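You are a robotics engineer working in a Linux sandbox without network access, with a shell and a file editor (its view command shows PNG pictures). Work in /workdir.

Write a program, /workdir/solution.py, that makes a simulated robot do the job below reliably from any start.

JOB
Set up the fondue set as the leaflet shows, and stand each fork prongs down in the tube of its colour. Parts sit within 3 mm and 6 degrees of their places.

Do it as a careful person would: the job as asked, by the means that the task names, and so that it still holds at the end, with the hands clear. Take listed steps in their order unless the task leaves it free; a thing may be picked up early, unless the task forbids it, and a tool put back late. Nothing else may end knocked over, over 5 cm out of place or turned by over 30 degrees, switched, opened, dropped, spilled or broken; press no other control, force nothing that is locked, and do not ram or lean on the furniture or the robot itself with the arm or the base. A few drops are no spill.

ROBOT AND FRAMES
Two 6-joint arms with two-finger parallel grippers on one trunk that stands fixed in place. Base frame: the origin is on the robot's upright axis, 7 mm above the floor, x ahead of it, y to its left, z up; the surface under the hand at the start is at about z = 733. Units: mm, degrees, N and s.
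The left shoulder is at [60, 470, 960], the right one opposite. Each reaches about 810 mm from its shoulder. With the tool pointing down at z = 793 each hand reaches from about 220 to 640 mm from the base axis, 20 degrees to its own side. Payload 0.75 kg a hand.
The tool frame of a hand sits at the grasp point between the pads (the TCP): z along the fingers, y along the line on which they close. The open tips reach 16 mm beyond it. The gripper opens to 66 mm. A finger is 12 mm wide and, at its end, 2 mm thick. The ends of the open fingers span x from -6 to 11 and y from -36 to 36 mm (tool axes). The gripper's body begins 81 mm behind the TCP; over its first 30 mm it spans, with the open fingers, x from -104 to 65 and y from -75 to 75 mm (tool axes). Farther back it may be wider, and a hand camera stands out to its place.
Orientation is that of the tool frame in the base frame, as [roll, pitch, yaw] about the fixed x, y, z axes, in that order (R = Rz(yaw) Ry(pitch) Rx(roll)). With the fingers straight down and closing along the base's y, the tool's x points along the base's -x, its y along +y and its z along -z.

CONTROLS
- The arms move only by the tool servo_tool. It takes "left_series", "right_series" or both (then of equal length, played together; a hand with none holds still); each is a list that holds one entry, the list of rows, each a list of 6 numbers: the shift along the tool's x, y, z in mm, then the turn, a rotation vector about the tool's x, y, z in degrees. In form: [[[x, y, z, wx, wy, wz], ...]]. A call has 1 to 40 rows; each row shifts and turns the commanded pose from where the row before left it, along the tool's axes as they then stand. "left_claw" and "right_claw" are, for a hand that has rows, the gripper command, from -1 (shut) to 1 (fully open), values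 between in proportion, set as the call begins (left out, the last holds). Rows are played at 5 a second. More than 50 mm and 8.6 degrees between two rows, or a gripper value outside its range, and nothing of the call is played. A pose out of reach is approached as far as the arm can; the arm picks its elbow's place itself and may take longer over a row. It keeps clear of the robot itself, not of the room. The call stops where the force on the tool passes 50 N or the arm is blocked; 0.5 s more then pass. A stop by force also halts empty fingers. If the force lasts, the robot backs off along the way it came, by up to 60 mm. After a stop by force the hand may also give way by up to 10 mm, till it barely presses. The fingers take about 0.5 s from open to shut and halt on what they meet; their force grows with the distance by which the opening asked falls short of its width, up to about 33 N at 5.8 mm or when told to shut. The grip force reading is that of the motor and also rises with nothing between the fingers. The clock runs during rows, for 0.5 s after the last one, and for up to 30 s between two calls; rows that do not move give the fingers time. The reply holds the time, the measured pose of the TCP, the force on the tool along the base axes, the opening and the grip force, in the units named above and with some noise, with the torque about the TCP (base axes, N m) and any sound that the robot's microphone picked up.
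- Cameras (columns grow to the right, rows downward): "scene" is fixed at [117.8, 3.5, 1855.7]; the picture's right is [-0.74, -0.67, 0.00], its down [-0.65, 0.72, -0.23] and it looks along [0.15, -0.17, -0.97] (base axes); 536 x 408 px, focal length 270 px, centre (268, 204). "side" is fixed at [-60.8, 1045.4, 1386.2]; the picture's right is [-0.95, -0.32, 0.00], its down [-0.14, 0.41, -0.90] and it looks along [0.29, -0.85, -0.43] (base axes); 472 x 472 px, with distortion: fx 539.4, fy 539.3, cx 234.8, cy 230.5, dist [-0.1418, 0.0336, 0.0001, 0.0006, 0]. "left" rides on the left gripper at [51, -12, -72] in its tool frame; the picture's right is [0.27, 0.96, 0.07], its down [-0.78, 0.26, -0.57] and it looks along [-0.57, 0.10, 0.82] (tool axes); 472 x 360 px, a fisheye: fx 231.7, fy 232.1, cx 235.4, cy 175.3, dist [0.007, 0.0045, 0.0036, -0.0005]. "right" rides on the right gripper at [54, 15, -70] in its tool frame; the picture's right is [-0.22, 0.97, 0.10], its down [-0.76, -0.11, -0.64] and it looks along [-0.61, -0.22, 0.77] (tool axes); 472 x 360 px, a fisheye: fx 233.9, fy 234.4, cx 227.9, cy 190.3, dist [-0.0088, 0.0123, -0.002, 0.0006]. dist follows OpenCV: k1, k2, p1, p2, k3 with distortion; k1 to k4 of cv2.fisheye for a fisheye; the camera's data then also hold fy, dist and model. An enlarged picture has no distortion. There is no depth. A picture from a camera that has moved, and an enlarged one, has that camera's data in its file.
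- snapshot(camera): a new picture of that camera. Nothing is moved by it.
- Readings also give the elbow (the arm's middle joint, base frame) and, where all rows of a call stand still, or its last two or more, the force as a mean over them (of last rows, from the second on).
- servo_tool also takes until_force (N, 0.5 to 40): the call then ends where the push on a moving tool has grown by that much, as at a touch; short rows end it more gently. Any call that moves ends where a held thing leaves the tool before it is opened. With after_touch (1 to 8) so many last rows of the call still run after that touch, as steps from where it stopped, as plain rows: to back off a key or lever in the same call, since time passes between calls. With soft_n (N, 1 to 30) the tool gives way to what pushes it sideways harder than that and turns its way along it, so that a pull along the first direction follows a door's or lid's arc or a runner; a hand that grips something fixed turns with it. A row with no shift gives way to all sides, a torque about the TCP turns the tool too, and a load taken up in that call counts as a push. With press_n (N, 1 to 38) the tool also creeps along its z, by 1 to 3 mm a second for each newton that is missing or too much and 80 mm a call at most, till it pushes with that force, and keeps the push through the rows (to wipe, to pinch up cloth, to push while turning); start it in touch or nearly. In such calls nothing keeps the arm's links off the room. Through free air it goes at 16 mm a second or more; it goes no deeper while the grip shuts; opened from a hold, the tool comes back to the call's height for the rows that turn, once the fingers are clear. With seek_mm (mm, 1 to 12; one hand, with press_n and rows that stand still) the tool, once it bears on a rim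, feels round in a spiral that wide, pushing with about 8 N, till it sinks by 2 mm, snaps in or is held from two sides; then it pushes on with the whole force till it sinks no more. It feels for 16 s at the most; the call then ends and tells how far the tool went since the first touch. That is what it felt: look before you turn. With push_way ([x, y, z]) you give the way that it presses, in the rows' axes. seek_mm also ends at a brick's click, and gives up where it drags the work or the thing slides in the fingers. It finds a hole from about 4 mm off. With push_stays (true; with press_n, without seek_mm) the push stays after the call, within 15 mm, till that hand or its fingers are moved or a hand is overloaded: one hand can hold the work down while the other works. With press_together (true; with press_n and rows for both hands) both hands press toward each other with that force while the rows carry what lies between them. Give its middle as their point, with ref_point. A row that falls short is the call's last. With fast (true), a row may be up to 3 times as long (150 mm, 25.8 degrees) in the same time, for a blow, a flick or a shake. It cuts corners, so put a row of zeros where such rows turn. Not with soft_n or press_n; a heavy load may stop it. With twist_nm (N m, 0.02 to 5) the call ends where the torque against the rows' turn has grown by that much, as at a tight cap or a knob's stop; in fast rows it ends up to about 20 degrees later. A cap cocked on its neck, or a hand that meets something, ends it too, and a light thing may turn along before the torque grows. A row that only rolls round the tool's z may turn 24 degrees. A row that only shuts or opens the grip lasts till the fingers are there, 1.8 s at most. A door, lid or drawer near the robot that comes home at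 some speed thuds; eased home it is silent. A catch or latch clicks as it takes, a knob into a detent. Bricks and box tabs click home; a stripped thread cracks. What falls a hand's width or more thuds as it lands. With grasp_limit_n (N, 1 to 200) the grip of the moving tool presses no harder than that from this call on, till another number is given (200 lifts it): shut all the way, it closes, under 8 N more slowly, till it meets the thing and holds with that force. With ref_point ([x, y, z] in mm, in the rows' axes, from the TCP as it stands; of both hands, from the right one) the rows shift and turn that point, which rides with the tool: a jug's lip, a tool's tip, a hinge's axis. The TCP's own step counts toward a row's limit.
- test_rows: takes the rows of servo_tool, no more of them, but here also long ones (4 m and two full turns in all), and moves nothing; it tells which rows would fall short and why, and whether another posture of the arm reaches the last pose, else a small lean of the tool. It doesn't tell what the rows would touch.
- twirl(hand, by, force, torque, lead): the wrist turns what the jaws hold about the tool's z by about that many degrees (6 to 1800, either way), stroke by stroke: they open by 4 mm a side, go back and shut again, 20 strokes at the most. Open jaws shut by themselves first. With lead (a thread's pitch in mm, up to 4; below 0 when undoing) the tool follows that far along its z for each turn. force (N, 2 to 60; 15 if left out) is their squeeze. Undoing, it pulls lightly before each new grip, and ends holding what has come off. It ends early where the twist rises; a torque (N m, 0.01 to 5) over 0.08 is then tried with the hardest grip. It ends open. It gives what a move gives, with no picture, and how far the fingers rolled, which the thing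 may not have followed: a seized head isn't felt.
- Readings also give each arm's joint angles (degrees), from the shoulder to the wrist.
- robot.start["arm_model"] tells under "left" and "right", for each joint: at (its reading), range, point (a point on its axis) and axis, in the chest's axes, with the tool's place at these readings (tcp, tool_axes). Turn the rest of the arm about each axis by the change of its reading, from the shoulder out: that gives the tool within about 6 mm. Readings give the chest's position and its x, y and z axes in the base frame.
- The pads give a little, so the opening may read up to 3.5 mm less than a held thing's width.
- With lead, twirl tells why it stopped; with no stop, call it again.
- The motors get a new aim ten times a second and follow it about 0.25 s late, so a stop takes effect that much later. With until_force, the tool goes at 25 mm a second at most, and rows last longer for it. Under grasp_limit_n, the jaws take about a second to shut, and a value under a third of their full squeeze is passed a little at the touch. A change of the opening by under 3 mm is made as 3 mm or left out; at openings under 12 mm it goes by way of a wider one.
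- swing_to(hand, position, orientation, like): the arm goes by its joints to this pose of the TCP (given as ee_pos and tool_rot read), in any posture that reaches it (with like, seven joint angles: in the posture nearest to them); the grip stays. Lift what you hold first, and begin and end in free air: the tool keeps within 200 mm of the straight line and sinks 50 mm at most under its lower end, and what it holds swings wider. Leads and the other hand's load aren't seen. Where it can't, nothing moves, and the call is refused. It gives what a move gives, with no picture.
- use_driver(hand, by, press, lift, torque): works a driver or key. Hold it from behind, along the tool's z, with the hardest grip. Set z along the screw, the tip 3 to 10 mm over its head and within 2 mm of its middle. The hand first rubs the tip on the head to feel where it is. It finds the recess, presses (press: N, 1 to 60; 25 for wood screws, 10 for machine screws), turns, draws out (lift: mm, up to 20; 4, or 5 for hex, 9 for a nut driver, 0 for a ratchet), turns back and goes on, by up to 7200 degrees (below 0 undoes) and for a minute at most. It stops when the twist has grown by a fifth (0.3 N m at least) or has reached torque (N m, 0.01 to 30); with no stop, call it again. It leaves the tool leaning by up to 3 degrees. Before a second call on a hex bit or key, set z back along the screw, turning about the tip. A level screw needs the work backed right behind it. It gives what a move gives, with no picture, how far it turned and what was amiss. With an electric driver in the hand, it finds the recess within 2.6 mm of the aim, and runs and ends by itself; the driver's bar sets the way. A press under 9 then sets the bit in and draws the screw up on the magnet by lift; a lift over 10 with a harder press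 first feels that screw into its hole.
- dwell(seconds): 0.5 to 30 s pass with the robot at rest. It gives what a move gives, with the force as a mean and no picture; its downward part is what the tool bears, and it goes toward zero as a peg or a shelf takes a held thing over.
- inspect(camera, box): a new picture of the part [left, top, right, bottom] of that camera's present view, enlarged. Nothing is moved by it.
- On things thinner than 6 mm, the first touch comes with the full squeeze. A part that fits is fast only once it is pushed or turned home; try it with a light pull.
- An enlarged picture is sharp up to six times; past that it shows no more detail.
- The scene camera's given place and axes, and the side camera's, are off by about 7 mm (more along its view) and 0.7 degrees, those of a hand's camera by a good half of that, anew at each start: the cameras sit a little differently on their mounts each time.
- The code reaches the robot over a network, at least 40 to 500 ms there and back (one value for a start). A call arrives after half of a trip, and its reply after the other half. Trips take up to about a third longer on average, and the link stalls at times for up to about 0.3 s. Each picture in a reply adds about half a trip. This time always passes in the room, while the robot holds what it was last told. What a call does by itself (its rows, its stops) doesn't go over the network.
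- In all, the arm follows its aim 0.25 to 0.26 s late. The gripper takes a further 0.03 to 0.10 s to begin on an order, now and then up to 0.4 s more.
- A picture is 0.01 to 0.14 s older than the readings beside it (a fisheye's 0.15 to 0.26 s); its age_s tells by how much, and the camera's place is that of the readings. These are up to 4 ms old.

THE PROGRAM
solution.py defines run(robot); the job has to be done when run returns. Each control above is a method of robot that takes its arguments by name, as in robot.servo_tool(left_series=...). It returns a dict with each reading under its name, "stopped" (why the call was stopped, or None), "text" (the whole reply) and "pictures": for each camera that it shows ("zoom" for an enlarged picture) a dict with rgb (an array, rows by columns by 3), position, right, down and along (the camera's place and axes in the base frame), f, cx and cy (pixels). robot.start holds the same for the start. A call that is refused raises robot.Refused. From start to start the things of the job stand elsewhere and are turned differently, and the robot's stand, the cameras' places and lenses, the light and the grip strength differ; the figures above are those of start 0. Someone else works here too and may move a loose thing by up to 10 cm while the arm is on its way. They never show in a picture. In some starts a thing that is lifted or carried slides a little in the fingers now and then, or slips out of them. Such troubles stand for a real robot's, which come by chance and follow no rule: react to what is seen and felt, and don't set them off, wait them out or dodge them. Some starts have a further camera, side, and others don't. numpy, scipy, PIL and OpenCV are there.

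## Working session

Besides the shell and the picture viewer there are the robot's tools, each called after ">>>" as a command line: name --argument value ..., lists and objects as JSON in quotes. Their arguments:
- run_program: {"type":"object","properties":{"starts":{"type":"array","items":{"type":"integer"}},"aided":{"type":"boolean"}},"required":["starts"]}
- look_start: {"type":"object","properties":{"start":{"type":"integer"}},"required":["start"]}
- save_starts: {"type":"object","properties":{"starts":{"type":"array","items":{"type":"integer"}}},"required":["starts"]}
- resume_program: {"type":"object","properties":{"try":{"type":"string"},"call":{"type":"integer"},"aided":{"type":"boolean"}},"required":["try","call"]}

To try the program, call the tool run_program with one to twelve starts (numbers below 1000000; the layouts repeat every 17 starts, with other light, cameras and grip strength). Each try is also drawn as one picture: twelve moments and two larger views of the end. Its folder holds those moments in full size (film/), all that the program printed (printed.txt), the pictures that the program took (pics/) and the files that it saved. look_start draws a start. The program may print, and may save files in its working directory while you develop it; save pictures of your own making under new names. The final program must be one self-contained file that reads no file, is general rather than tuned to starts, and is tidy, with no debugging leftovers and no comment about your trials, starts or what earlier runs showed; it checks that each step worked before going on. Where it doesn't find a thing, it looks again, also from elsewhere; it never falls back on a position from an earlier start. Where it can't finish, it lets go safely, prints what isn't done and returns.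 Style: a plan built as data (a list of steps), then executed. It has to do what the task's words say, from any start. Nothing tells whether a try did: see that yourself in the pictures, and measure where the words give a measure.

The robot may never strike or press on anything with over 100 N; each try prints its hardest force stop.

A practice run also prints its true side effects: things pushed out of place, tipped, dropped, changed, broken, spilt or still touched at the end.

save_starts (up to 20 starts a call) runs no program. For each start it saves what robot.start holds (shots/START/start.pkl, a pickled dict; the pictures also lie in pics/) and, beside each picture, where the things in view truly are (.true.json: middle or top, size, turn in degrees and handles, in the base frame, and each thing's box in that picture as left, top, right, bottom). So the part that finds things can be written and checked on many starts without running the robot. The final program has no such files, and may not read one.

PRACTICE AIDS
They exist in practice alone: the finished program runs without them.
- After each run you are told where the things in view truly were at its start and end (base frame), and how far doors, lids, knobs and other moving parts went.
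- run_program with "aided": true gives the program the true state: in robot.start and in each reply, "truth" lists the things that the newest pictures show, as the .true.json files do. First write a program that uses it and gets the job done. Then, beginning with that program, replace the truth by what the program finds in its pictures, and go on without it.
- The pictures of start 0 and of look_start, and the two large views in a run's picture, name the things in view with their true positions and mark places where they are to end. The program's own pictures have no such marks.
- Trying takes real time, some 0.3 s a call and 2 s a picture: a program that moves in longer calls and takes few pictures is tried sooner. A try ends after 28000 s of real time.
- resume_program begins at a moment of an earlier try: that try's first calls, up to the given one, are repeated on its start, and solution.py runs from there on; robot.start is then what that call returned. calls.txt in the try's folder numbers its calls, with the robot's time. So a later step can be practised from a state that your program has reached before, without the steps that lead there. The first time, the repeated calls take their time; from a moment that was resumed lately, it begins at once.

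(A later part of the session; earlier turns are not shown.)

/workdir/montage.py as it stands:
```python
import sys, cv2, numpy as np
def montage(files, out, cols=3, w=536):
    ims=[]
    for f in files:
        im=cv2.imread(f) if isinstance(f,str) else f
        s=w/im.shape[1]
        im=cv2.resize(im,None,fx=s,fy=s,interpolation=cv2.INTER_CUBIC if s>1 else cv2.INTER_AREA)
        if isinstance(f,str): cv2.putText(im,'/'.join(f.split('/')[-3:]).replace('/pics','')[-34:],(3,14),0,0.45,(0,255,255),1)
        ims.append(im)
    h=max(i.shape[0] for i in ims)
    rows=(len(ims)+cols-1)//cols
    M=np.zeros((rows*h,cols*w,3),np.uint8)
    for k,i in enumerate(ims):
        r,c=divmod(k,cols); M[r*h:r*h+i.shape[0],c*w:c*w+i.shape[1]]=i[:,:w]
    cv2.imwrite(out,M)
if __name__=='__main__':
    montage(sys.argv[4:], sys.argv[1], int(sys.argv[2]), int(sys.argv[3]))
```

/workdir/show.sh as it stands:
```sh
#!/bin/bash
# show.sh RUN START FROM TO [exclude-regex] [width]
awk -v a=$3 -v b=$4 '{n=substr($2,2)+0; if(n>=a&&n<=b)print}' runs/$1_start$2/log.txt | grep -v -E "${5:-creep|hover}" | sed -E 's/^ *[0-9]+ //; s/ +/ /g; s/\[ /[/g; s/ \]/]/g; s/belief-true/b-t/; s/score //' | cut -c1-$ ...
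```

```bash
cd /workdir && ./show.sh 053 75 664 760 "creep|pic .* (stove|slate)" 150 | head -120
```

```text
#664 MOVE iron ring right cost 10.0 grasp 57 final real 1216
#665 travel right err [-3. -2.2 -0.3] q [13 33 97 30 54 -109] open 41.9
#668 pic 160 iron ring 0.57 len 74 d [0.7 -0.8 1.4 -0.3 0.2 0.7] 
#668 pic 161 iron ring 0.67 len 72 d [0.2 0.1 0.5 -0.4 -0.2 0.1] 
#668 iron ring tilt 11.5 true [199.5 -167. 17.5] yaw -160 tilt 11 b-t [1.3 1.8 -0.8]
#670 hover 13 [-0.9 0. 12.3]
#673 pic 162 iron ring 0.55 len 75 d [0.1 0.1 0.4 0. 0. 0.1] 
#673 pic 163 iron ring 0.67 len 286 d [-0. -0. 0.1 -0.1 -0. -0.] 
#673 iron ring tilt 11.4 true [199.5 -167. 17.5] yaw -160 tilt 11 b-t [1.3 1.8 -0.6]
#675 hover 4 [-0.1 1. 5.3]
#676 sink [0.2 1.8 0.1]
#677 grip 0 -> 27.0 33.1
#678 straight err [2.2 2.1 1.8] 0.6 open 26.5
#681 pic 164 iron ring 0.49 len 69 d [-0. 4.8 -0.9 0.3 -0.7 -3.1] 
#681 pic 165 iron ring 0.84 len 98 d [0. 0.5 0.2 0.1 0.3 -0.2] 
#681 iron ring tilt 11.2 true [191.7 -165.2 62.5] yaw -164 tilt 11 b-t [1.2 1.3 -1.3]
#683 travel right err [-1.3 2.5 2.] q [34 46 61 -31 43 46] open 26.3
#684 travel left err [1.7 -0.5 1.9] q [-20 45 63 -74 59 -19] open 37.9
#686 pic 166 slab 0.39 len 2019 d [0.3 -0.5 -0.2 0. 0. -0.1] 
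#686 slab tilt 0.1 true [0. 0. 43.5] yaw 0 tilt 0 b-t [-0. -0. 0.]
#687 pic 167 slab 0.49 len 1005 d [-0.1 -0.1 -0. 0. 0. 0.] 
#687 pic 167 iron ring 0.56 len 535 d [-0.2 -0. -0.5 0.1 -0. -0.] 
#687 iron ring tilt 0.6 true [-46.8 -0.7 136.5] yaw 96 tilt 1 b-t [-0.7 -1. -0.9]
#689 pic 168 slab 0.56 len 17 d [-0.2 -0.2 0. -0.1 0. 0.] 
#689 pic 169 slab 0.00 len 0 d [0. 0. -0. 0. 0. 0.] MISS
#689 pic 168 iron ring 0.53 len 70 d [-0. 0. -0. 0. -0. 0.] 
#689 pic 169 iron ring 0.85 len 99 d [0.1 0.2 -0.1 0.1 -0.1 -0.1] 
#689 iron ring tilt 0.6 true [-46.8 -0.7 136.5] yaw 96 tilt 1 b-t [-0.6 -0.9 -1.1]
#692 hover 16 [0.2 -0.9 16.4]
#694 pic 170 slab 0.50 len 892 d [0.2 0.1 0.1 0. -0. 0.] 
#694 pic 170 iron ring 0.56 len 549 d [0.1 0. -0.1 0. 0.1 -2.4] 
#694 iron ring tilt 0.5 true [-44.3 1.1 117.5] yaw 95 tilt 0 b-t [-0.2 -0.6 -1.4]
#696 pic 171 slab 0.51 len 14 d [0.1 0.2 0.1 0.1 -0. 0.] 
#696 pic 172 slab 0.00 len 0 d [-0. -0. -0. 0. 0. 0.] MISS
#696 pic 171 iron ring 0.54 len 74 d [-0.1 -0.1 -0. 0. 0. 0.3] 
#696 pic 172 iron ring 0.81 len 93 d [0. -0. -0. -0. -0. 0.] 
#696 iron ring tilt 0.5 true [-44.3 1.1 117.5] yaw 95 tilt 0 b-t [-0.3 -0.6 -1.2]
#698 hover 11.5 [0.2 -0.3 10.3]
#702 sink [3.3 1.7 9.4]
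#704 pic 173 slab 0.52 len 734 d [0.1 -0. -0. -0. -0. 0.] 
#704 pic 173 iron ring 0.54 len 545 d [-0.1 0. -0.2 -0. 0. -0.] 
#704 iron ring tilt 0.7 true [-48. 3.1 109.5] yaw 98 tilt 1 b-t [0.1 -0.5 -0.8]
#706 pic 174 slab 0.54 len 11 d [0. 0. 0. -0. -0. 0.] 
#706 pic 175 slab 0.00 len 0 d [0. -0. -0. 0. 0. 0.] MISS
#706 pic 174 iron ring 0.52 len 73 d [-0. -0. 0. 0. -0. 0.] 
#706 pic 175 iron ring 0.86 len 95 d [0.1 -0. 0. -0.1 -0.1 -0.] 
#706 iron ring tilt 0.6 true [-48. 3.1 109.5] yaw 98 tilt 1 b-t [0. -0.5 -0.7]
#706 entered False 10.1 3.7
#708 hover 16 [-0.3 -1.2 16.6]
#710 pic 176 slab 0.49 len 935 d [0. 0. -0.1 0. 0. 0.] 
#710 pic 176 iron ring 0.56 len 545 d [-0. 0.1 0. 0.1 -0. -0.4] 
#710 iron ring tilt 0.9 true [-44. 0.2 117.5] yaw 98 tilt 1 b-t [-0. -0. -1.4]
#712 pic 177 slab 0.50 len 14 d [0. 0.1 0. 0. -0. 0.] 
#712 pic 178 slab 0.00 len 0 d [0. 0. -0. 0. 0. 0.] MISS
#712 pic 177 iron ring 0.55 len 73 d [-0.1 -0.1 -0. -0. 0. -0.1] 
#712 pic 178 iron ring 0.83 len 91 d [0. -0. -0. -0. -0. -0.] 
#712 iron ring tilt 0.9 true [-44. 0.2 117.5] yaw 98 tilt 1 b-t [-0.2 0. -1.2]
#719 hover 11.5 [-0.3 -0.2 12.2]
#722 SHIFT burner cover [1. 1. 0. 0.] servo_tool since 721
#723 sink [3.4 1.8 9.5]
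#725 pic 179 slab 0.53 len 732 d [0. -0. -0. -0. -0. 0.] 
#725 pic 179 iron ring 0.55 len 542 d [-0.1 0. -0.1 -0. 0. 0.] 
#725 iron ring tilt 0.9 true [-48. 3.1 110.5] yaw 98 tilt 1 b-t [-0. -0.5 -1.6]
#727 pic 180 slab 0.52 len 12 d [0. 0. 0. 0. -0. 0.] 
#727 pic 181 slab 0.00 len 0 d [0. -0. -0. 0. 0. 0.] MISS
#727 pic 180 iron ring 0.52 len 74 d [-0. -0. 0. 0. -0. 0.] 
#727 pic 181 iron ring 0.87 len 100 d [0.1 0.1 -0. -0.1 -0. -0.1] 
#727 iron ring tilt 0.7 true [-48. 3.1 110.5] yaw 98 tilt 1 b-t [-0. -0.4 -1.5]
#727 entered False 10.5 3.9
#730 hover 16 [-0.4 -0.1 15.7]
#732 pic 182 slab 0.50 len 914 d [0. -0.1 -0.1 0. 0. -0.] 
#732 pic 182 iron ring 0.55 len 549 d [-0.3 -0.2 -0.2 0.1 -0. -0.4] 
#732 iron ring tilt 0.3 true [-44.9 -0.1 116.5] yaw 98 tilt 0 b-t [-0.1 -0.1 -0.8]
#734 pic 183 slab 0.55 len 10 d [-0. -0. -0. -0. 0. -0.] 
#734 pic 184 slab 0.00 len 0 d [0. 0. -0. 0. 0. 0.] MISS
#734 pic 183 iron ring 0.54 len 67 d [0.1 0. 0. -0. 0. 0.1] 
#734 pic 184 iron ring 0.86 len 92 d [0.1 0.1 -0. -0. -0. -0.1] 
#734 iron ring tilt 0.3 true [-44.9 -0.1 116.5] yaw 98 tilt 0 b-t [-0.3 -0.1 -0.9]
#739 hover 11.5 [-0.3 -0. 11.2]
#743 sink [2.9 2.1 9.5]
#745 pic 185 slab 0.53 len 738 d [0.1 -0. 0.1 -0. -0. -0.] 
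#745 pic 185 iron ring 0.56 len 543 d [-0.1 -0.3 -0.1 -0.1 0. 1.3] 
#745 iron ring tilt 0.8 true [-48. 3.1 110.5] yaw 99 tilt 1 b-t [-0.5 -0.4 -1.5]
#747 pic 186 slab 0.54 len 11 d [0. 0. 0. 0. -0. 0.] 
#747 pic 187 slab 0.00 len 0 d [-0. 0. 0. 0. 0. 0.] MISS
#747 pic 186 iron ring 0.55 len 72 d [-0.1 -0. 0. -0.1 -0.1 -0.7] 
#747 pic 187 iron ring 0.85 len 92 d [0. 0.1 -0. -0. 0. -0.1] 
#747 iron ring tilt 0.7 true [-48. 3.1 110.5] yaw 99 tilt 1 b-t [-0.7 -0.5 -1.5]
#747 entered False 10.3 4.3
#750 hover 16 [0.8 -0.8 14.8]
#752 pic 188 slab 0.52 len 923 d [0. -0. -0. 0. 0. -0.] 
#752 pic 188 iron ring 0.56 len 546 d [0.1 0.3 0.1 0. 0. 0.] 
#752 iron ring tilt 0.3 true [-44.8 3. 116.5] yaw 98 tilt 0 b-t [-0.1 -1. -0.3]
#754 pic 189 slab 0.51 len 13 d [0. 0.1 0. 0. -0. 0.] 
#754 pic 190 slab 0.00 len 0 d [0. 0. -0. 0. 0. 0.] MISS
#754 pic 189 iron ring 0.55 len 73 d [-0. -0. -0. 0. 0. 0.] 
#754 pic 190 iron ring 0.85 len 91 d [0. -0. -0. 0. -0. 0.] 
#754 iron ring tilt 0.3 true [-44.8 3. 116.5] yaw 98 tilt 0 b-t [-0.1 -0.8 -0.2]
#756 hover 11.5 [0.1 -0.3 11.8]
#760 sink [2.1 1.5 9.1]
```

```bash
cd /workdir && cat src/g_arm.py
```

```text
# ---------------------------------------------------------------------------
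# The arms: kinematics, the shape of a hand, and moves that allow for soft joints
# ---------------------------------------------------------------------------

UPPER_ARM, UPPER_BEND, FOREARM, WRIST = 305.8, 11.27, 300.0, 199.7
JOINT_AXES = (2, 1, 1, 2, 1, 2)
JOINT_LIMITS = np.array([[-130, -65, 28, -160, 12, -166], [130, 67, 160, 160, 118, 166]])
JOINT_COMFORT = np.array([[-70, -35, 55, -70, 35, -115], [70, 52, 135, 70, 95, 115]])
TOLERANCES = np.array([0.5, 0.5, 0.8, 0.45, 0.45, 0.45])    # of a fine move, along and round the base axes

# By how many degrees the joints trail their commands.
DROOP = np.array([0, -0.11, 0, 0, 0, 0])
FRICTION = np.array([0.2, 0.54, 0.22, 0.1, 0.15, 0.15])
SAG = np.array([0, 0.145, 0.073, 0.55, 0.3, 0])             # for each N m of the arm's own weight
COMPLIANCE = np.array([0.7, 0.68, 0.5, 2.0, 0.6, 9.2])      # for each N m of a load


def chain(q):
    """The frames of the six joints and of the tool, from the shoulder."""
    links = (turn(2, q[0]), turn(1, q[1] + UPPER_BEND), shift(z=UPPER_ARM) @ turn(1, q[2] - UPPER_BEND),
             shift(z=FOREARM) @ turn(2, q[3]), turn(1, q[4]), turn(2, q[5]), shift(z=WRIST))
    return np.array(list(itertools.accumulate(links, np.matmul)))


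def solve(tools):
    """Joint angles for tool poses given from the shoulder; out of reach, the elbow is straight."""
    wrist = tools[..., :3, 3] - WRIST * tools[..., :3, 2]
    heading, out = np.arctan2(wrist[..., 1], wrist[..., 0]), np.hypot(wrist[..., 0], wrist[..., 1])
    cosine = np.clip(((wrist ** 2).sum(-1) - UPPER_ARM ** 2 - FOREARM ** 2) / (2 * UPPER_ARM * FOREARM), -1, 1)
    elbow = np.arccos(cosine)
    lean = np.arctan2(out, wrist[..., 2]) - np.arctan2(FOREARM * np.sin(elbow), UPPER_ARM + FOREARM * cosine)
    ahead = np.stack([np.cos(heading), np.sin(heading), 0 * heading], -1)
    c, s = np.cos(lean + elbow)[..., None], np.sin(lean + elbow)[..., None]
    m = np.stack([c * ahead - s * UP, np.cross(UP, ahead), s * ahead + c * UP], -2) @ tools[..., :3, :3]
    q = [heading, lean, elbow, np.arctan2(m[..., 1, 2], m[..., 0, 2]), np.arccos(np.clip(m[..., 2, 2], -1, 1)),
         np.arctan2(m[..., 2, 1], -m[..., 2, 0])]
    return np.degrees(np.stack(q, -1)) + [0, -UPPER_BEND, UPPER_BEND, 0, 0, 0]


def strain(q, slack=0.0):
    """Zero in easy postures, 4 for each joint at its limit, and infinite beyond that and the slack."""
    over = np.maximum((q[..., None, :] - JOINT_COMFORT) / (JOINT_LIMITS - JOINT_COMFORT), 0).max(-2)
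    allowed = ((q >= JOINT_LIMITS[0] - slack) & (q <= JOINT_LIMITS[1] + slack)).all(-1)
    return np.where(allowed, 4 * (over ** 2).sum(-1), np.inf)


def burden(q, mass):
    """Zero until the arm stretches so far that its shoulder has hardly the strength to lift it and its load."""
    upper, fore, roll, pitch = np.radians([q[..., 1] + UPPER_BEND, q[..., 1] + q[..., 2], q[..., 3], q[..., 4]])
    elbow = UPPER_ARM * np.sin(upper)
    wrist = elbow + FOREARM * np.sin(fore)
    outward = np.sin(fore) * np.cos(pitch) + np.cos(fore) * np.sin(pitch) * np.cos(roll)
    torque = 0.00981 * (0.96 * elbow + 1.56 * wrist + 90 * outward + mass * (wrist + WRIST * outward + 30))
    return 1.6 * np.maximum(torque - 10.7, 0) ** 4


def torques(frames, point, mass, joints=6):
    """The torques with which the first joints bear a mass at a point."""
    levers = (np.cross(point - frames[:6, :3, 3], UP) * frames[range(6), :3, JOINT_AXES]).sum(1)
    return 0.00981 * mass * levers * (np.arange(6) < joints)


HAND_BODY = (Wedge((-76, -22, 35, -75, 75), (-101, -22, 35, -75, 75)),
             Wedge((-101, -36, 30, -30, 30), (-150, -32, 30, -30, 30)),
             Wedge((-81, -110, -36, -28, 28), (-140, -110, -36, -28, 28)),
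             Wedge((-62, 35, 68, -30, 30), (-105, 35, 72, -30, 30)))
ARM_RADIUS = 45.0
HAND = Shape(*HAND_BODY, Round(HERE, -WRIST - 30, -150, ARM_RADIUS))
LINK = Shape(Round(HERE, -FOREARM - 40, 0, ARM_RADIUS))
MOUNT = Shape(Block((-300, -640, 700), (180, 640, 831)), *[Round(shift(60, y), 831, 1000, 80) for y in (-470, 470)])


def finger_wedges(opening, tip, root, edges=()):
    """The two fingers between a section at their tip and one further back."""
    return [Wedge(*[(z, x0, x1, sign * (opening / 2 + y0), sign * (opening / 2 + y1))
                    for z, x0, x1, y0, y1 in (tip, root)], edges) for sign in (-1, 1)]


def seen_fingers(opening):
    """The fingers' ends as the camera on the same hand sees their edges."""
    return Shape(*finger_wedges(opening, (14.94, -1.24, 8.81, -0.16, 1.48), (-30, -18, 17.5, 4.54, 21.6),
                                ((0, 4), (1, 5), (2, 6), (0, 1))))


@functools.lru_cache(None)
def whole_fingers(opening):
    middle = (-30, -18, 21, 3.5, 21.6)
    return Shape(*finger_wedges(opening, (FINGER_TIP, -2.7, 8.7, 0, 1.8), middle),
                 *finger_wedges(opening, middle, (-76, -25, 30, 4, 25)))


@functools.lru_cache(None)
def hand_points(opening):
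    """Points on a hand, each with the room that it should be given."""
    solids = whole_fingers(opening).solids
    points = np.vstack([solid.surface(7 if solid in solids[:2] else 17) for solid in solids + HAND_BODY])
    return points, np.clip(0.15 * (FINGER_TIP - 8 - points[:, 2]), 0, 6)


class Trouble(Exception):
    """A step didn't go as planned."""


class NoWay(Trouble):
    """An arm can't get somewhere, and hasn't moved."""


class Friction:
    """For each joint, a filter of the middle and the half width of its lag, beyond what the model gives."""

    def __init__(self):
        self.mean, self.covariance = np.zeros((6, 2)), np.tile(np.diag([0.15, 0.1]) ** 2, (6, 1, 1))

    @property
    def plausible(self):
        """Whether the lag is no more than friction and load can explain."""
        return np.abs(self.mean).sum(1).max() < 1.5

    def loosen(self, middle, width):
        self.covariance[:, 0, 0] += np.square(middle)
        self.covariance[:, 1, 1] += np.square(width)

    def lag(self, slack):
        return self.mean[:, 0] + slack * self.mean[:, 1]

    def spill(self, slack):
        return self.covariance[:, 0] + slack[:, None] * self.covariance[:, 1]

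    def variance(self, slack):
        return (self.spill(slack) * np.c_[np.ones(6), slack]).sum(1)

    def learn(self, slack, miss, noise):
        spill = self.spill(slack)
        gain = spill * ((np.abs(slack) > 0.9) / (self.variance(slack) + noise ** 2))[:, None]
        self.mean += gain * miss[:, None]
        self.covariance -= gain[:, :, None] * spill[:, None]


class Arm:
    """One arm. As a frame, it is the tool's pose by the joint readings and their believed offsets."""

    def __init__(self, robot, belief, side):
        self.robot, self.belief, self.side = robot, belief, side
        self.sign = 1 if side == "left" else -1
        self.shoulder = shift(60, 470 * self.sign, 960)
        self.base = Frame(belief, None, self.shoulder, loose((8, 8, 2.5, 0.15, 0.15, 0.15)))
        self.offsets = belief.allot(6)
        belief.fade(self.offsets, np.diag([1.2, 0.5, 0.5, 3, 3, 3.5]) ** 2)
        self.wobble = loose((0.25, 0.25, 0.25, 0.08, 0.08, 0.08))
        self.hand = Frame(belief, self, HERE, self.wobble)
        self.joints, self.opening, self.claw, self.held, self.mass = np.zeros(6), WIDEST, WIDEST, None, 0.0
        self.note(robot.start)
        self.lens = robot.start["pictures"][side]
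        mount = inverse(self.shoulder @ chain(self.joints)[-1]) @ camera_pose(self.lens)
        self.camera = Frame(belief, self.hand, mount, loose((3, 3, 5, 0.5, 0.5, 0.5)))
        self.command, self.slack, self.friction = self.joints.copy(), np.zeros(6), Friction()
        self.parked, self.settled = False, True
        self.haste = 1.0            # the share of its full speed at which it travels
        self.source = None          # the frame in which, and the pose at which, it took up what it holds
        self.ceiling = -np.inf      # the height from which the hand came straight down to where it is

    def note(self, reply):
        """Takes the readings out of a reply."""
        rotation = Rotation.from_euler("xyz", reply[self.side + "_tool_rot"], degrees=True).as_matrix()
        self.note_tool(pose(reply[self.side + "_ee_pos"], rotation))
        self.opening = reply[self.side + "_opening"]

    def note_tool(self, tool):
        joints = solve(inverse(self.shoulder) @ tool)
        self.belief.fade(self.hand.index, self.wobble, math.exp(-norm(joints - self.joints) / 20))
        self.joints = joints

    def frames(self):
        return self.base.pose @ chain(self.joints + self.belief.mean[self.offsets])

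    @property
    def pose(self):
        return self.frames()[-1]

    @property
    def empty(self):
        """Whether the fingers have shut on nothing."""
        return self.opening < 1.2

    @property
    def pace(self):
        """The millimetres that it travels in a row."""
        return 36 * self.haste / (1 + 0.3 * bool(self.held) + 5 * self.mass)

    def slopes(self):
        slopes = self.base.slopes()
        slopes[:, self.offsets] = np.transpose([adjoint(f)[:, 3 + k] for f, k in zip(self.frames(), JOINT_AXES)])
        return slopes

    def joints_for(self, tools):
        """The readings at which the hand truly has these poses."""
        return solve(inverse(self.base.pose) @ tools @ inverse(self.hand.local)) - self.belief.mean[self.offsets]

    def allows(self, path):
        """Which postures are about within the joints' limits, or at least no farther beyond them than it is now."""
        low, high = np.minimum(JOINT_LIMITS[0] - 6, self.joints - 2), np.maximum(JOINT_LIMITS[1] + 6, self.joints + 2)
        return ((path >= low) & (path <= high)).all(-1)

    def tool_at(self, joints):
        return self.base.pose @ chain(joints + self.belief.mean[self.offsets])[-1] @ self.hand.local

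    def links_at(self, tools):
        """Points along the middle of the forearm and the wrist, for these poses of the hand."""
        heading, lean = np.radians(self.joints_for(tools)[..., :2] + [0, UPPER_BEND]).T
        elbows = self.shoulder[:3, 3] + UPPER_ARM * np.c_[np.sin(lean) * np.cos(heading),
                                                          np.sin(lean) * np.sin(heading), np.cos(lean)]
        wrists = tools[:, :3, 3] - WRIST * tools[:, :3, 2]
        return np.concatenate([np.linspace(elbows, wrists, 10, axis=1), (wrists + 35 * tools[:, :3, 2])[:, None]], 1)

    def body(self):
        """The fingers, the hand and the forearm, as shapes with their poses."""
        return [(whole_fingers(round(self.opening)), self.hand.pose), (HAND, self.hand.pose), (LINK, self.frames()[3])]

    def claim(self):
        """The room that the other arm leaves to this one: with a load, it may still go up or down."""
        heights = (-90, -45, 0, 45) if self.held else (0,)
        return [(shape, shift(z=z) @ place) for shape, place in self.body() for z in heights]

    def fisheye(self, points):
        """The pixels of the hand's camera at which points of the base frame show."""
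        seen = apply(inverse(self.camera.pose), points)
        angle = np.arctan2(np.hypot(seen[:, 0], seen[:, 1]), seen[:, 2])
        return unit(seen[:, :2]) * angle[:, None] * self.lens["f"] + [self.lens["cx"], self.lens["cy"]]

    def faces(self, points):
        """Which points, given in the tool's frame, lie in the field of the hand's camera."""
        pixels, size = self.fisheye(apply(self.hand.pose, points)), self.lens["rgb"].shape[1::-1]
        return ((pixels > 50) & (pixels < np.subtract(size, 50))).all(1)

    def lag(self, q, slack):
        """How far the command stands ahead of joints that are pushed forward (slack 1), back (-1) or not at all."""
        frames = chain(q)
        elbow, wrist, tool = frames[2, :3, 3], frames[4, :3, 3], frames[-1]
        own = (torques(frames, elbow / 2, 0.8, 2) + torques(frames, (elbow + wrist) / 2, 1.1, 3)
               + torques(frames, wrist + 90 * tool[:3, 2], 1.0))
        load = torques(frames, apply(tool @ self.held.local, self.held.shape.middle), self.mass) if self.held else 0
        friction = FRICTION + 0.07 * abs(own) + 0.3 * COMPLIANCE * abs(load)
        return DROOP + SAG * own + COMPLIANCE * load + slack * friction + self.friction.lag(slack)

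    def load(self, mass):
        """Tells the arm what it bears from now on."""
        before, self.mass = self.lag(self.joints, self.slack), mass
        change = self.lag(self.joints, self.slack) - before
        self.friction.loosen(0.4 * change, 0.1 * change)

    def swing(self, tool):
        """Goes by the joints to a pose as the readings give it."""
        q = solve(inverse(self.shoulder) @ tool)
        like = np.insert(q * [-self.sign, 1, 1, -self.sign, 1, -self.sign], 2, 0)
        angles = Rotation.from_matrix(tool[:3, :3]).as_euler("xyz", degrees=True)
        reply = self.robot.swing_to(hand=self.side, position=tool[:3, 3].tolist(), orientation=angles.tolist(),
                                    like=like.tolist())
        self.command, self.slack, self.friction, self.settled = q, np.sign(q - self.joints), Friction(), False
        self.note(reply)
        if reply["stopped"]:
            self.command = self.joints
            raise Trouble(f"the {self.side} arm was stopped ({reply['stopped']})")

    def regain(self):
        """Swings to where it is, which makes the command known again after a move that was cut short."""
        self.friction = Friction()
        self.command = self.joints + self.lag(self.joints, np.zeros(6))
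        with contextlib.suppress(Trouble, self.robot.Refused):
            self.swing(self.shoulder @ chain(self.command)[-1])
        self.slack = np.zeros(6)

    def play(self, commands, **options):
        """Sends joint commands as rows; a long step between two of them is split."""
        tools = [chain(self.command)[-1]]
        for before, after in zip([self.command, *commands], commands):
            distance, angle = gap(tools[-1], chain(after)[-1])
            count = int(max(distance / 45, angle / 7.5)) + 1
            tools += [chain(q)[-1] for q in np.linspace(before, after, count + 1)[1:]]
        moves = [inverse(a) @ b for a, b in zip(tools, tools[1:])]
        rows = [np.r_[move[:3, 3], to_rotvec(move)].tolist() for move in moves]
        options[self.side + "_claw"], self.settled = 2 * self.claw / WIDEST - 1, False
        for first in range(0, len(rows), 40):
            reply = self.robot.servo_tool(**{self.side + "_series": [rows[first:first + 40]]}, **options)
            self.note(reply)
            if reply["stopped"] or "out of reach" in reply["text"]:
                self.haste = 0.7
                self.regain()
                raise Trouble(f"the {self.side} arm was stopped ({reply['stopped'] or 'out of reach'})")
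        self.command = commands[-1]
        if self.held and self.empty:
            raise Trouble(f"the {self.held.name} has left the {self.side} hand")

    def follow(self, path, free=True):
        """Moves through joint readings, one for each row. In free air this teaches the friction
        of all joints; near a touch, only that of a shoulder that lifts."""
        slacks = np.clip(np.diff([self.joints, *path], axis=0) / 0.02, -1, 1)
        commands = [q + self.lag(q, slack) for q, slack in zip(path, slacks)]
        if np.abs(slacks[0] - self.slack)[:3].max() > 0.6:
            commands.insert(0, self.joints + self.lag(self.joints, 0.8 * slacks[0]))
        far = 1 - math.exp(-norm(path[-1] - self.joints) / 30)
        self.friction.loosen(0.04 + 0.1 * far, 0.01 + 0.03 * far)
        self.parked = False
        self.play(commands)
        self.slack = slacks[-1]
        telling = self.slack if free else np.minimum(self.slack, 0) * [0, 1, 0, 0, 0, 0]
        self.friction.learn(telling, self.command - self.joints - self.lag(self.joints, self.slack), 0.12 + 0.15 * far)

    def straight(self, tool, pace=12.0, by_way_of=()):
        """Moves the hand in straight lines to a pose, by about so many millimetres a row."""
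        corners, tools = [self.hand.pose, *by_way_of, tool], []
        for start, end in zip(corners, corners[1:]):
            distance, angle = gap(start, end)
            tools += [blend(start, end, share) for share in eased(int(max(distance / pace, angle / 3)) + 1)]
        path = self.joints_for(np.array(tools))
        if not self.allows(path).all():
            raise NoWay(f"the {self.side} arm can't go straight there")
        self.follow(path)

    def creep(self, tool, point, prices, free):
        """A short move that brings a point of the hand to its place. The three large joints never stop
        just where they should, so each one moves only if that is worth its price."""
        wanted, spot = self.joints_for(tool) - self.joints, apply(self.hand.pose, point)
        effects = np.transpose([np.r_[np.radians(np.cross(f[:3, k], spot - f[:3, 3])), f[:3, k]]
                                for f, k in zip(self.frames(), JOINT_AXES)]) / TOLERANCES[:, None]
        options, lifting = [], 25 * (self.mass * burden(self.joints, self.mass) > 1.3)
        for moving in itertools.product((False, True), repeat=3):
            used, change = np.array([*moving, True, True, True]), np.zeros(6)
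            change[used] = np.linalg.lstsq(effects[:, used], effects @ wanted, rcond=None)[0]
            price = np.dot(moving, prices) + lifting * (change[1] < 0)
            options.append((norm(effects @ (change - wanted)) ** 2 + price, moving, change))
        change = min(options, key=lambda option: option[:2])[2]
        self.follow(self.joints + eased(int(gap(self.hand.pose, tool)[0] / 3) + 1)[:, None] * change, free)

    def offset(self, tool, point):
        """How far a point of the hand is from where it would be at this pose."""
        return apply(self.hand.pose, point) - apply(tool, point)

    def hover(self, tool, point, height, tolerance, rounds=8, free=True):
        """Comes to rest at a height over a pose, within the tolerance sideways."""
        for prices in np.outer(1.3 ** np.arange(rounds), (1.8, 1.0, 3.0)):
            off = self.offset(tool, point)
            way = off[2] - height
            if norm(off[:2]) < tolerance and abs(way) < 1.5 and gap(self.hand.pose, tool)[1] < 0.6 + 0.6 * tolerance:
                break
            short = way if abs(way) < 1.2 else 0.15 * way * (way > 10)
            self.creep(shift(z=height + short) @ tool, point, prices, free)

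    def ease(self, tool, point, tolerance):
        """Slides a load along what it rests on: the aim leads by more and more until friction gives way."""
        aim = self.hand.pose
        for _ in range(6):
            off = self.offset(tool, point)[:2]
            if norm(off) < tolerance or norm(self.offset(aim, point)) > 5:
                break
            aim = shift(*-0.75 * off) @ aim
            self.creep(aim, point, (0, 1000, 1000), False)

    def sink(self, tool, point, floor=0.0):
        """Goes down to a height over a pose, or until it bears lightly on something; returns the height."""
        height, stalls, stride = self.offset(tool, point)[2], 0, 4.5
        while height > floor + 0.9 and stalls < 2:
            aim = max(height - stride, floor) - 2.5 * stalls
            self.creep(shift(z=aim) @ tool, point, (9, 0, 18), False)
            before, height = height, self.offset(tool, point)[2]
            if before - height < 0.3 * (before - aim):
                stalls += 1
            else:
                stalls, stride = 0, min(stride + 1.5, 10)
        if stalls:
            self.relax()
        return height

    def relax(self):
        """Stops pushing."""
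        self.follow([self.joints], free=False)

    def grip(self, opening, rows=3, **options):
        self.claw = float(np.clip(opening, 0, WIDEST))
        self.play([self.command] * rows, **options)


def eased(count):
    """Shares of a way, one for each row, that begin and end gently."""
    if count < 3:
        return np.arange(1, count + 1) / count
    speeds = np.minimum(np.minimum(np.arange(count + 2), np.arange(count + 2)[::-1]) + 0.6, 2.6)
    return np.cumsum(speeds) / speeds.sum()
```

```bash
cd /workdir && ./show.sh 053 75 690 890 "pic|tilt" 150 | head -90; grep -h "DONE iron" runs/05[23]_*/log.txt | cut -c1-150
```

```text
#690 creep err [-0.3 4. 2.6] 0.7 sl -+00-0 open 26.3
#691 creep err [-1.2 1.9 -1.5] 0.4 sl -+0++- open 26.3
#692 creep err [0.2 -0.9 0.4] 1.3 sl 0-0-++ open 26.3
#692 hover 16 [0.2 -0.9 16.4]
#697 creep err [-0.1 0.4 1.5] 0.1 sl -0++-- open 26.3
#698 creep err [0.2 -0.3 -1.2] 0.4 sl 0+0--+ open 26.3
#698 hover 11.5 [0.2 -0.3 10.3]
#699 creep err [1.2 0.3 2.8] 0.4 sl 0+0--- open 26.3
#700 creep err [3. 0.8 6.6] 0.8 sl 0+0+0- open 26.3
#701 creep err [2.7 0.7 8.2] 0.7 sl 0+0++- open 26.3
#702 sink [3.3 1.7 9.4]
#706 entered False 10.1 3.7
#707 creep err [1.3 0.5 2.] 0.6 sl 0-0++- open 26.3
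#708 creep err [-0.3 -1.2 0.6] 1.0 sl 000++- open 26.3
#708 hover 16 [-0.3 -1.2 16.6]
#713 creep err [-0.7 0.5 -2.7] 0.8 sl -+0+-- open 26.3
#714 creep err [0.7 -0. -1.3] 0.7 sl 0-0-0+ open 26.3
#715 creep err [-0.5 0.5 -1.1] 0.7 sl 0-0++- open 26.3
#716 creep err [0.9 1.5 3.9] 0.2 sl 000--+ open 26.3
#717 creep err [-0.7 0.3 -2.7] 0.7 sl 0+0-++ open 26.3
#718 creep err [0.5 0.5 4.8] 0.3 sl 0-0-0+ open 26.3
#719 creep err [-0.3 -0.2 0.7] 0.3 sl 0+0--+ open 26.3
#719 hover 11.5 [-0.3 -0.2 12.2]
#720 creep err [0.3 0.1 0.9] 0.4 sl 0+0--+ open 26.3
#721 creep err [2.3 1.2 6.9] 0.8 sl 0+00-+ open 26.3
#722 SHIFT burner cover [1. 1. 0. 0.] servo_tool since 721
#722 creep err [3.1 1.3 8.2] 0.8 sl 0+0++- open 26.3
#723 sink [3.4 1.8 9.5]
#727 entered False 10.5 3.9
#728 creep err [0. 0.3 1.7] 0.4 sl 0-0++- open 26.3
#729 creep err [-1.3 -0.3 -2.9] 0.5 sl 0+00++ open 26.3
#730 creep err [-0.4 -0.1 -0.3] 0.3 sl 0-0--+ open 26.3
#730 hover 16 [-0.4 -0.1 15.7]
#735 creep err [-1.5 -1.3 -2.8] 0.7 sl -+0+-- open 26.3
#736 creep err [-0.2 -1.2 -0.6] 0.4 sl 0-0--- open 26.3
#737 creep err [-0.1 1.1 0.8] 0.4 sl 000+-+ open 26.3
#738 creep err [1.2 0.3 0.6] 0.5 sl 000-++ open 26.3
#739 creep err [-0.3 -0. -1.1] 0.1 sl 000++- open 26.3
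#739 hover 11.5 [-0.3 -0. 11.2]
#740 creep err [0.3 0.1 2.] 0.2 sl 0+0--+ open 26.3
#741 creep err [1.2 1.1 6.1] 0.4 sl 0+0--+ open 26.3
#742 creep err [3.1 1.6 9.2] 0.8 sl 0+0-0+ open 26.3
#743 sink [2.9 2.1 9.5]
#747 entered False 10.3 4.3
#748 creep err [-0.5 2. 1.7] 1.1 sl 0-0++- open 26.3
#749 creep err [-1.6 -0.7 -4.] 1.3 sl 0+0-++ open 26.3
#750 creep err [0.8 -0.8 -1.2] 0.5 sl 0-0--+ open 26.3
#750 hover 16 [0.8 -0.8 14.8]
#755 creep err [-0.4 -0.6 -0.3] 0.4 sl +0+--+ open 26.3
#756 creep err [0.1 -0.3 0.6] 0.3 sl 000--- open 26.3
#756 hover 11.5 [0.1 -0.3 11.8]
#757 creep err [1.4 -1.1 1.5] 0.2 sl 0+0--+ open 26.3
#758 creep err [2.3 0.5 6.7] 0.4 sl 0+0+-- open 26.3
#759 creep err [2. 1.3 8.] 0.5 sl 0+0++- open 26.3
#760 sink [2.1 1.5 9.1]
#764 entered False 10.0 1.8
#765 creep err [-0.3 -0.5 -1.1] 0.4 sl --0++- open 26.3
#765 hover 16 [-0.3 -0.5 14.9]
#770 creep err [-0.2 -0.3 -1.2] 0.5 sl 0+0+-+ open 26.3
#770 hover 11.5 [-0.2 -0.3 10.3]
#771 creep err [1.2 -0.4 3.2] 0.3 sl 0+0--+ open 26.3
#772 creep err [2.1 0.3 7.3] 0.5 sl 0+0+-- open 26.3
#773 sink [1.8 0.7 9.2]
#777 entered False 9.5 2.6
#778 creep err [0. 1.7 0.6] 0.6 sl 0-0++- open 26.3
#779 creep err [-0.5 -0.1 -1.] 0.3 sl 000-++ open 26.3
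#779 hover 16 [-0.5 -0.1 15.6]
#784 creep err [-0.1 0.7 -0.8] 0.4 sl 0+0--+ open 26.3
#785 creep err [-1. -0.5 -1.7] 0.9 sl 000-++ open 26.3
#786 creep err [0.3 0.8 2.6] 0.3 sl 0-0--+ open 26.3
#787 creep err [0.5 -1.6 0.8] 0.7 sl 0+0-++ open 26.3
#788 creep err [0.4 0.1 0.5] 0.4 sl 000+-- open 26.3
#788 hover 11.5 [0.4 0.1 12.8]
#789 creep err [0.1 0.4 0.6] 0.4 sl 0+0--- open 26.3
#790 creep err [1.6 0.8 6.] 0.4 sl 0+0--+ open 26.3
#791 creep err [1.6 2.3 8.8] 0.2 sl 0+000- open 26.2
#792 sink [1.4 2.8 9.2]
#796 entered False 8.8 2.5
#797 creep err [0.1 2. -0.1] 0.4 sl 0-0++- open 26.3
#798 creep err [-0.5 -0.6 -0.1] 0.6 sl 000-++ open 26.3
#798 hover 16 [-0.5 -0.6 15.8]
#803 creep err [-0.4 -0.8 -1.2] 0.3 sl 0+0--+ open 26.3
#804 creep err [-0.3 -0.3 -0.3] 0.4 sl 000+-- open 26.3
#804 hover 11.5 [-0.3 -0.3 10.]
#805 creep err [1.5 -0.1 3.4] 0.4 sl 0+0--+ open 26.3
#806 creep err [1.5 1.8 7.2] 0.6 sl 0+00-- open 26.2
#807 sink [1.8 1.6 9.2]
#811 entered False 10.7 5.0
#812 creep err [-0.6 1.8 1.6] 1.3 sl 0-0++- open 26.2
#813 creep err [1.4 -0.6 -0.5] 0.7 sl 0+0-++ open 26.2
  837 #510 DONE iron ring error 0.16 [-0.4  0.1 -0.7 -0.  -0.2 -0.4] true [-45.9   1.4  99.5] yaw -1 tilt 0 belief-true [ 0.5 -1.2 -0.7]
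  926 #581 DONE iron ring error 0.13 [ -0.1   0.3  -0.8  -0.1  -0.1 120. ] true [-45.1   0.6  99.5] yaw 120 tilt 0 belief-true [-0.2 -0.6 -0.8]
  824 #502 DONE iron ring error 0.23 [ 0.3 -0.6 -0.7 -0.1 -0.1  0. ] true [-44.   -1.3  99.5] yaw 120 tilt 0 belief-true [-0.7  0.7 -0.7]
  802 #548 DONE iron ring error 0.37 [-1.  -0.4 -0.8  0.  -0.3 -0.1] true [-46.3  -1.   99.5] yaw 0 tilt 0 belief-true [ 0.2  0.6 -0.8]
 1006 #594 DONE iron ring error 0.17 [  0.2  -0.   -0.5  -0.1  -0.1 119.3] true [-44.4  -0.6  99.5] yaw 119 tilt 0 belief-true [-0.5  0.7 -0.5]
  960 #565 DONE iron ring error 0.16 [-0.1 -0.4 -0.7 -0.1 -0.1 -0.4] true [-45.3  -0.3  99.5] yaw -120 tilt 0 belief-true [ 0.2 -0.1 -0.7]
  882 #469 DONE iron ring error 0.10 [   0.1    0.2   -0.9    0.2   -0.2 -120.2] true [-45.6  -0.1  99.5] yaw -120 tilt 0 belief-true [ 0.8  0.1 -0.9]
  875 #590 DONE iron ring error 0.31 [   0.8   -0.4   -0.8    0.1   -0.1 -120.1] true [-45.   -0.8  99.5] yaw 120 tilt 0 belief-true [ 0.  -0.1 -0.8]
  746 #551 DONE iron ring error 0.09 [ 0.1 -0.  -0.7 -0.1 -0.2 -0.3] true [-44.   -0.2  99.5] yaw -1 tilt 0 belief-true [-0.9  0.2 -0.7]
  956 #676 DONE iron ring error 0.24 [-0.   0.7 -0.6 -0.1 -0.2 -0.3] true [-45.    0.8  99.5] yaw -120 tilt 0 belief-true [-0.  -0.1 -0.6]
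  888 #521 DONE iron ring error 0.11 [-0.2  0.1 -0.6 -0.1 -0.1 -0.1] true [-44.9   0.6  99.5] yaw 0 tilt 0 belief-true [-0.3 -0.5 -0.6]
```

```bash
cd /workdir && grep -n "iron ring" runs/053_start75/log.txt | head -40 | cut -c1-170; grep -n -A22 "^RING\|def ring" src/c_parts.py | head -70; ls runs/053_start75 | head -20
```

```text
4:    6 #15 find iron ring (array([658.7, 145.5, 746.6]), 0, 'true [-301.   -69.    14.5] yaw -161 tilt 0 belief-true [-0.1 -3.3 -1. ]')
782: 1068 #601 MOVE iron ring left cost 80.9 grasp 30 [433.8 -72.6 741.5]  real 1104
784: 1088 #605    pic 145 iron ring score 0.57 len 261 d [-0.2 -1.2 -0.2 -0.1  0.1 -0.1] 
785: 1088 #605    pic 146 iron ring score 0.68 len 260 d [-0.1  0.1 -0.  -0.  -0.   0.1] 
786: 1088 #605    iron ring tilt 0.0 true [-299.7  -69.7   14.5] yaw -161 tilt 0 belief-true [-0.7 -3.1  0. ]
790: 1096 #610    pic 147 iron ring score 0.66 len 356 d [-0.1 -0.  -0.1  0.  -0.   0.1] 
791: 1096 #610    pic 148 iron ring score 0.70 len 296 d [ 0.1 -0.1  0.1 -0.  -0.1  0. ] 
792: 1096 #610    iron ring tilt 0.1 true [-299.7  -69.7   14.5] yaw -161 tilt 0 belief-true [-0.7 -3.1 -0. ]
801: 1111 #618    pic 149 iron ring score 0.72 len 282 d [ 0.9 -2.1 -0.  -0.1  0.1  1.4] 
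802: 1111 #618    pic 150 iron ring score 0.70 len 243 d [ 0.2  0.   0.2  0.2  0.  -0.1] 
803: 1111 #618    iron ring tilt 0.4 true [-305.5 -109.1   64.5] yaw -160 tilt 0 belief-true [-0.2 -3.5 -1.2]
805: 1120 #622    pic 151 iron ring score 0.66 len 281 d [ 0. -0. -0.  0.  0.  0.] 
806: 1120 #622    pic 152 iron ring score 0.71 len 256 d [ 0.  0. -0. -0.  0. -0.] 
807: 1120 #622    iron ring tilt 0.3 true [ -21.9 -219.    40.5] yaw -172 tilt 0 belief-true [ 0.9 -0.3 -1.6]
818: 1139 #634    pic 153 iron ring score 0.74 len 672 d [ 0.4 -0.7 -1.  -0.1  0.   0.4] 
819: 1139 #634    pic 154 iron ring score 0.70 len 560 d [-0.1  0.1 -0.1  0.  -0.  -0.1] 
820: 1139 #634    iron ring tilt 0.0 true [ -23.8 -219.6    2.5] yaw -172 tilt 0 belief-true [ 1.3 -0.5 -1. ]
821: 1148 #635 MOVE iron ring right cost 16.4 grasp 82 [ 414.5 -300.8  754.8] DRAG real 1165
823: 1160 #638    pic 155 iron ring score 0.79 len 369 d [ 0.2  1.   0.3 -0.1 -0.2 -0.4] 
824: 1160 #638    iron ring tilt 0.2 true [ -23.8 -219.6    2.5] yaw -172 tilt 0 belief-true [ 1.8 -0.2 -0.8]
829: 1169 #644    pic 156 iron ring score 0.78 len 109 d [-0.  -0.   0.2 -0.  -0.1 -0. ] 
830: 1169 #644    pic 157 iron ring score 0.87 len 28 d [ 0.   0.  -0.1  0.  -0.1 -0. ] 
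831: 1169 #644    iron ring tilt 0.3 true [ -23.8 -219.6    2.5] yaw -172 tilt 0 belief-true [ 1.8 -0.2 -0.7]
848: 1206 #663    pic 158 iron ring score 0.66 len 128 d [ 1.8  1.2 -1.   2.  -1.7 -0.3] 
849: 1206 #663    pic 159 iron ring score 0.79 len 78 d [-1.5  0.3  0.6  2.   3.6 21.5] 
850: 1206 #663    iron ring tilt 11.9 true [ 199.5 -167.    17.5] yaw -160 tilt 11 belief-true [ 1.1  2.5 -2.1]
851: 1212 #664 MOVE iron ring right cost 10.0 grasp 57 final  real 1216
853: 1222 #668    pic 160 iron ring score 0.57 len 74 d [ 0.7 -0.8  1.4 -0.3  0.2  0.7] 
854: 1222 #668    pic 161 iron ring score 0.67 len 72 d [ 0.2  0.1  0.5 -0.4 -0.2  0.1] 
855: 1222 #668    iron ring tilt 11.5 true [ 199.5 -167.    17.5] yaw -160 tilt 11 belief-true [ 1.3  1.8 -0.8]
859: 1230 #673    pic 162 iron ring score 0.55 len 75 d [0.1 0.1 0.4 0.  0.  0.1] 
860: 1230 #673    pic 163 iron ring score 0.67 len 286 d [-0.  -0.   0.1 -0.1 -0.  -0. ] 
861: 1230 #673    iron ring tilt 11.4 true [ 199.5 -167.    17.5] yaw -160 tilt 11 belief-true [ 1.3  1.8 -0.6]
869: 1243 #681    pic 164 iron ring score 0.49 len 69 d [-0.   4.8 -0.9  0.3 -0.7 -3.1] 
870: 1243 #681    pic 165 iron ring score 0.84 len 98 d [ 0.   0.5  0.2  0.1  0.3 -0.2] 
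871: 1243 #681    iron ring tilt 11.2 true [ 191.7 -165.2   62.5] yaw -164 tilt 11 belief-true [ 1.2  1.3 -1.3]
880: 1264 #687    pic 167 iron ring score 0.56 len 535 d [-0.2 -0.  -0.5  0.1 -0.  -0. ] 
881: 1264 #687    iron ring tilt 0.6 true [-46.8  -0.7 136.5] yaw 96 tilt 1 belief-true [-0.7 -1.  -0.9]
890: 1264 #689    pic 168 iron ring score 0.53 len 70 d [-0.  0. -0.  0. -0.  0.] 
891: 1264 #689    pic 169 iron ring score 0.85 len 99 d [ 0.1  0.2 -0.1  0.1 -0.1 -0.1] 
79:def ring_pinches():
80-    """Grasps across the ring's band. Firm ones reach below it. Where it lies flat, only the fingers' tips
81-    can bite, with one corner if they lean, and that corner is brought onto the x axis."""
82-    firm, weak = (pinches((64, 0, 2.5), X_AXIS, -UP, 28, 42, depth, FAR_LEANS) for depth in (8, 3.9))
83-    return firm + [replace(g, at=turn(2, np.clip(12 * g.at[1, 2], -4, 4)) @ g.at, cost=RISKY + 10 * g.cost, firm=False)
84-                   for g in weak]
85-
86-
87-X_AXIS, Y_AXIS = np.eye(3)[:2]
88-LEANS = (-40, -30, -20, -10, 0, 10, 20, 30, 40)
89-FAR_LEANS = (-56, -47, -38, -27, -14, 0, 14, 27, 38, 47, 56)
90-SLAB_CORNER, BLOCK_CORNER = (140, 90, 15), (62, 26, 25)
91-SEAT = shift(-45, 0, 15)
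92-SOCKETS = [SEAT @ polar(66, angle) for angle in (90, 210, 330)]
93-TUBES = [shift(112, y, 15) for y in (-66, -22, 22, 66)]
94-BLOCK_HOLES = [shift(x, 0, 5) for x in (-42, 0, 42)]
95-FLOOR = shift(z=2)      # of the seat, the sockets and the tubes
96-POT_HANDLE = shift(-70, 0, 49.6) @ turn(1, -84.4)
97-POT_WALL = turn(1, 3.6)[:3, :3]
98-
99-SLAB = Kind("slab", Shape(
100-    Block((-140, -90, 0), SLAB_CORNER),
101-    Round(SEAT, 0, 6.3, 39, bore=35, edges="bore"), Round(SEAT, 6.3, 8, 39, bore=36.5, edges="top bore"),
--
131:RING = Kind("iron ring", Shape(
132-    Round(HERE, 0, 5, 78, bore=50), *[Round(polar(66, a), 4, 5, 4, edges="top") for a in (90, 210, 330)]),
133-    period=120, mass=0.13, thin=True, grasps=all_round(ring_pinches(), (-15, 15, 45, 75)))
134-
135-POT = Kind("caquelon", Shape(
136-    Round(HERE, 0, 7.3, 57, 60.7, edges="bottom flank"),
137-    Round(HERE, 7.3, 29, 60.7, 71.8, bore=61.5, edges="flank top"),
138-    Round(HERE, 29, 63.6, 71.8, 74, bore=70.9, edges="top bore flank"),
139-    Round(POT_HANDLE, 3, 22.3, 5.9, edges="flank"), Round(POT_HANDLE, 22.3, 82.8, 8.9)),
140-    mass=0.21, has_handle=True,
141-    grasps=all_round(pinches((71.9, 0, 54), POT_WALL @ X_AXIS, POT_WALL @ -UP, 3, 24, 10, FAR_LEANS),
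142-                     range(-135, 136, 15)))
143-
144-FORK = Kind("fork", fork_shape(0), rests=(shift(z=6) @ turn(1, -90) @ shift(z=-102.5),), period=90, mass=0.01,
145-            level=False, anchor=(0, 0, 192.5), slender=True, variants=(fork_shape(90),),
146-            grasps=pinches((0, 0, 158), Y_AXIS, -X_AXIS, 12, 24, 4.3, range(-40, 41, 8))
147-            + pinches((0, 0, 150), Y_AXIS, -X_AXIS, 12, 22, 2, range(-30, 31, 10), 2.0))
148-
149-CAP = np.outer(range(184, 203, 2), UP)      # points of a fork's coloured end
150-
151-BLOCK = Kind("leg block", Shape(Block((-62, -26, 0), BLOCK_CORNER)), period=180)
152-
153-REST = Kind("wooden rest", Shape(
calls.txt
film
film.png
log.txt
moves.pkl
o001.jpg
o002.jpg
o003.jpg
o004.jpg
o005.jpg
o006.jpg
o008.jpg
o009.jpg
o010.jpg
o011.jpg
o012.jpg
o013.jpg
o014.jpg
o015.jpg
o016.jpg
```

```bash
cd /workdir && python montage.py /tmp/m.png 3 520 runs/053_start75/o{160,163,167,170,171,173}.jpg && echo ok
```

```text
ok
```

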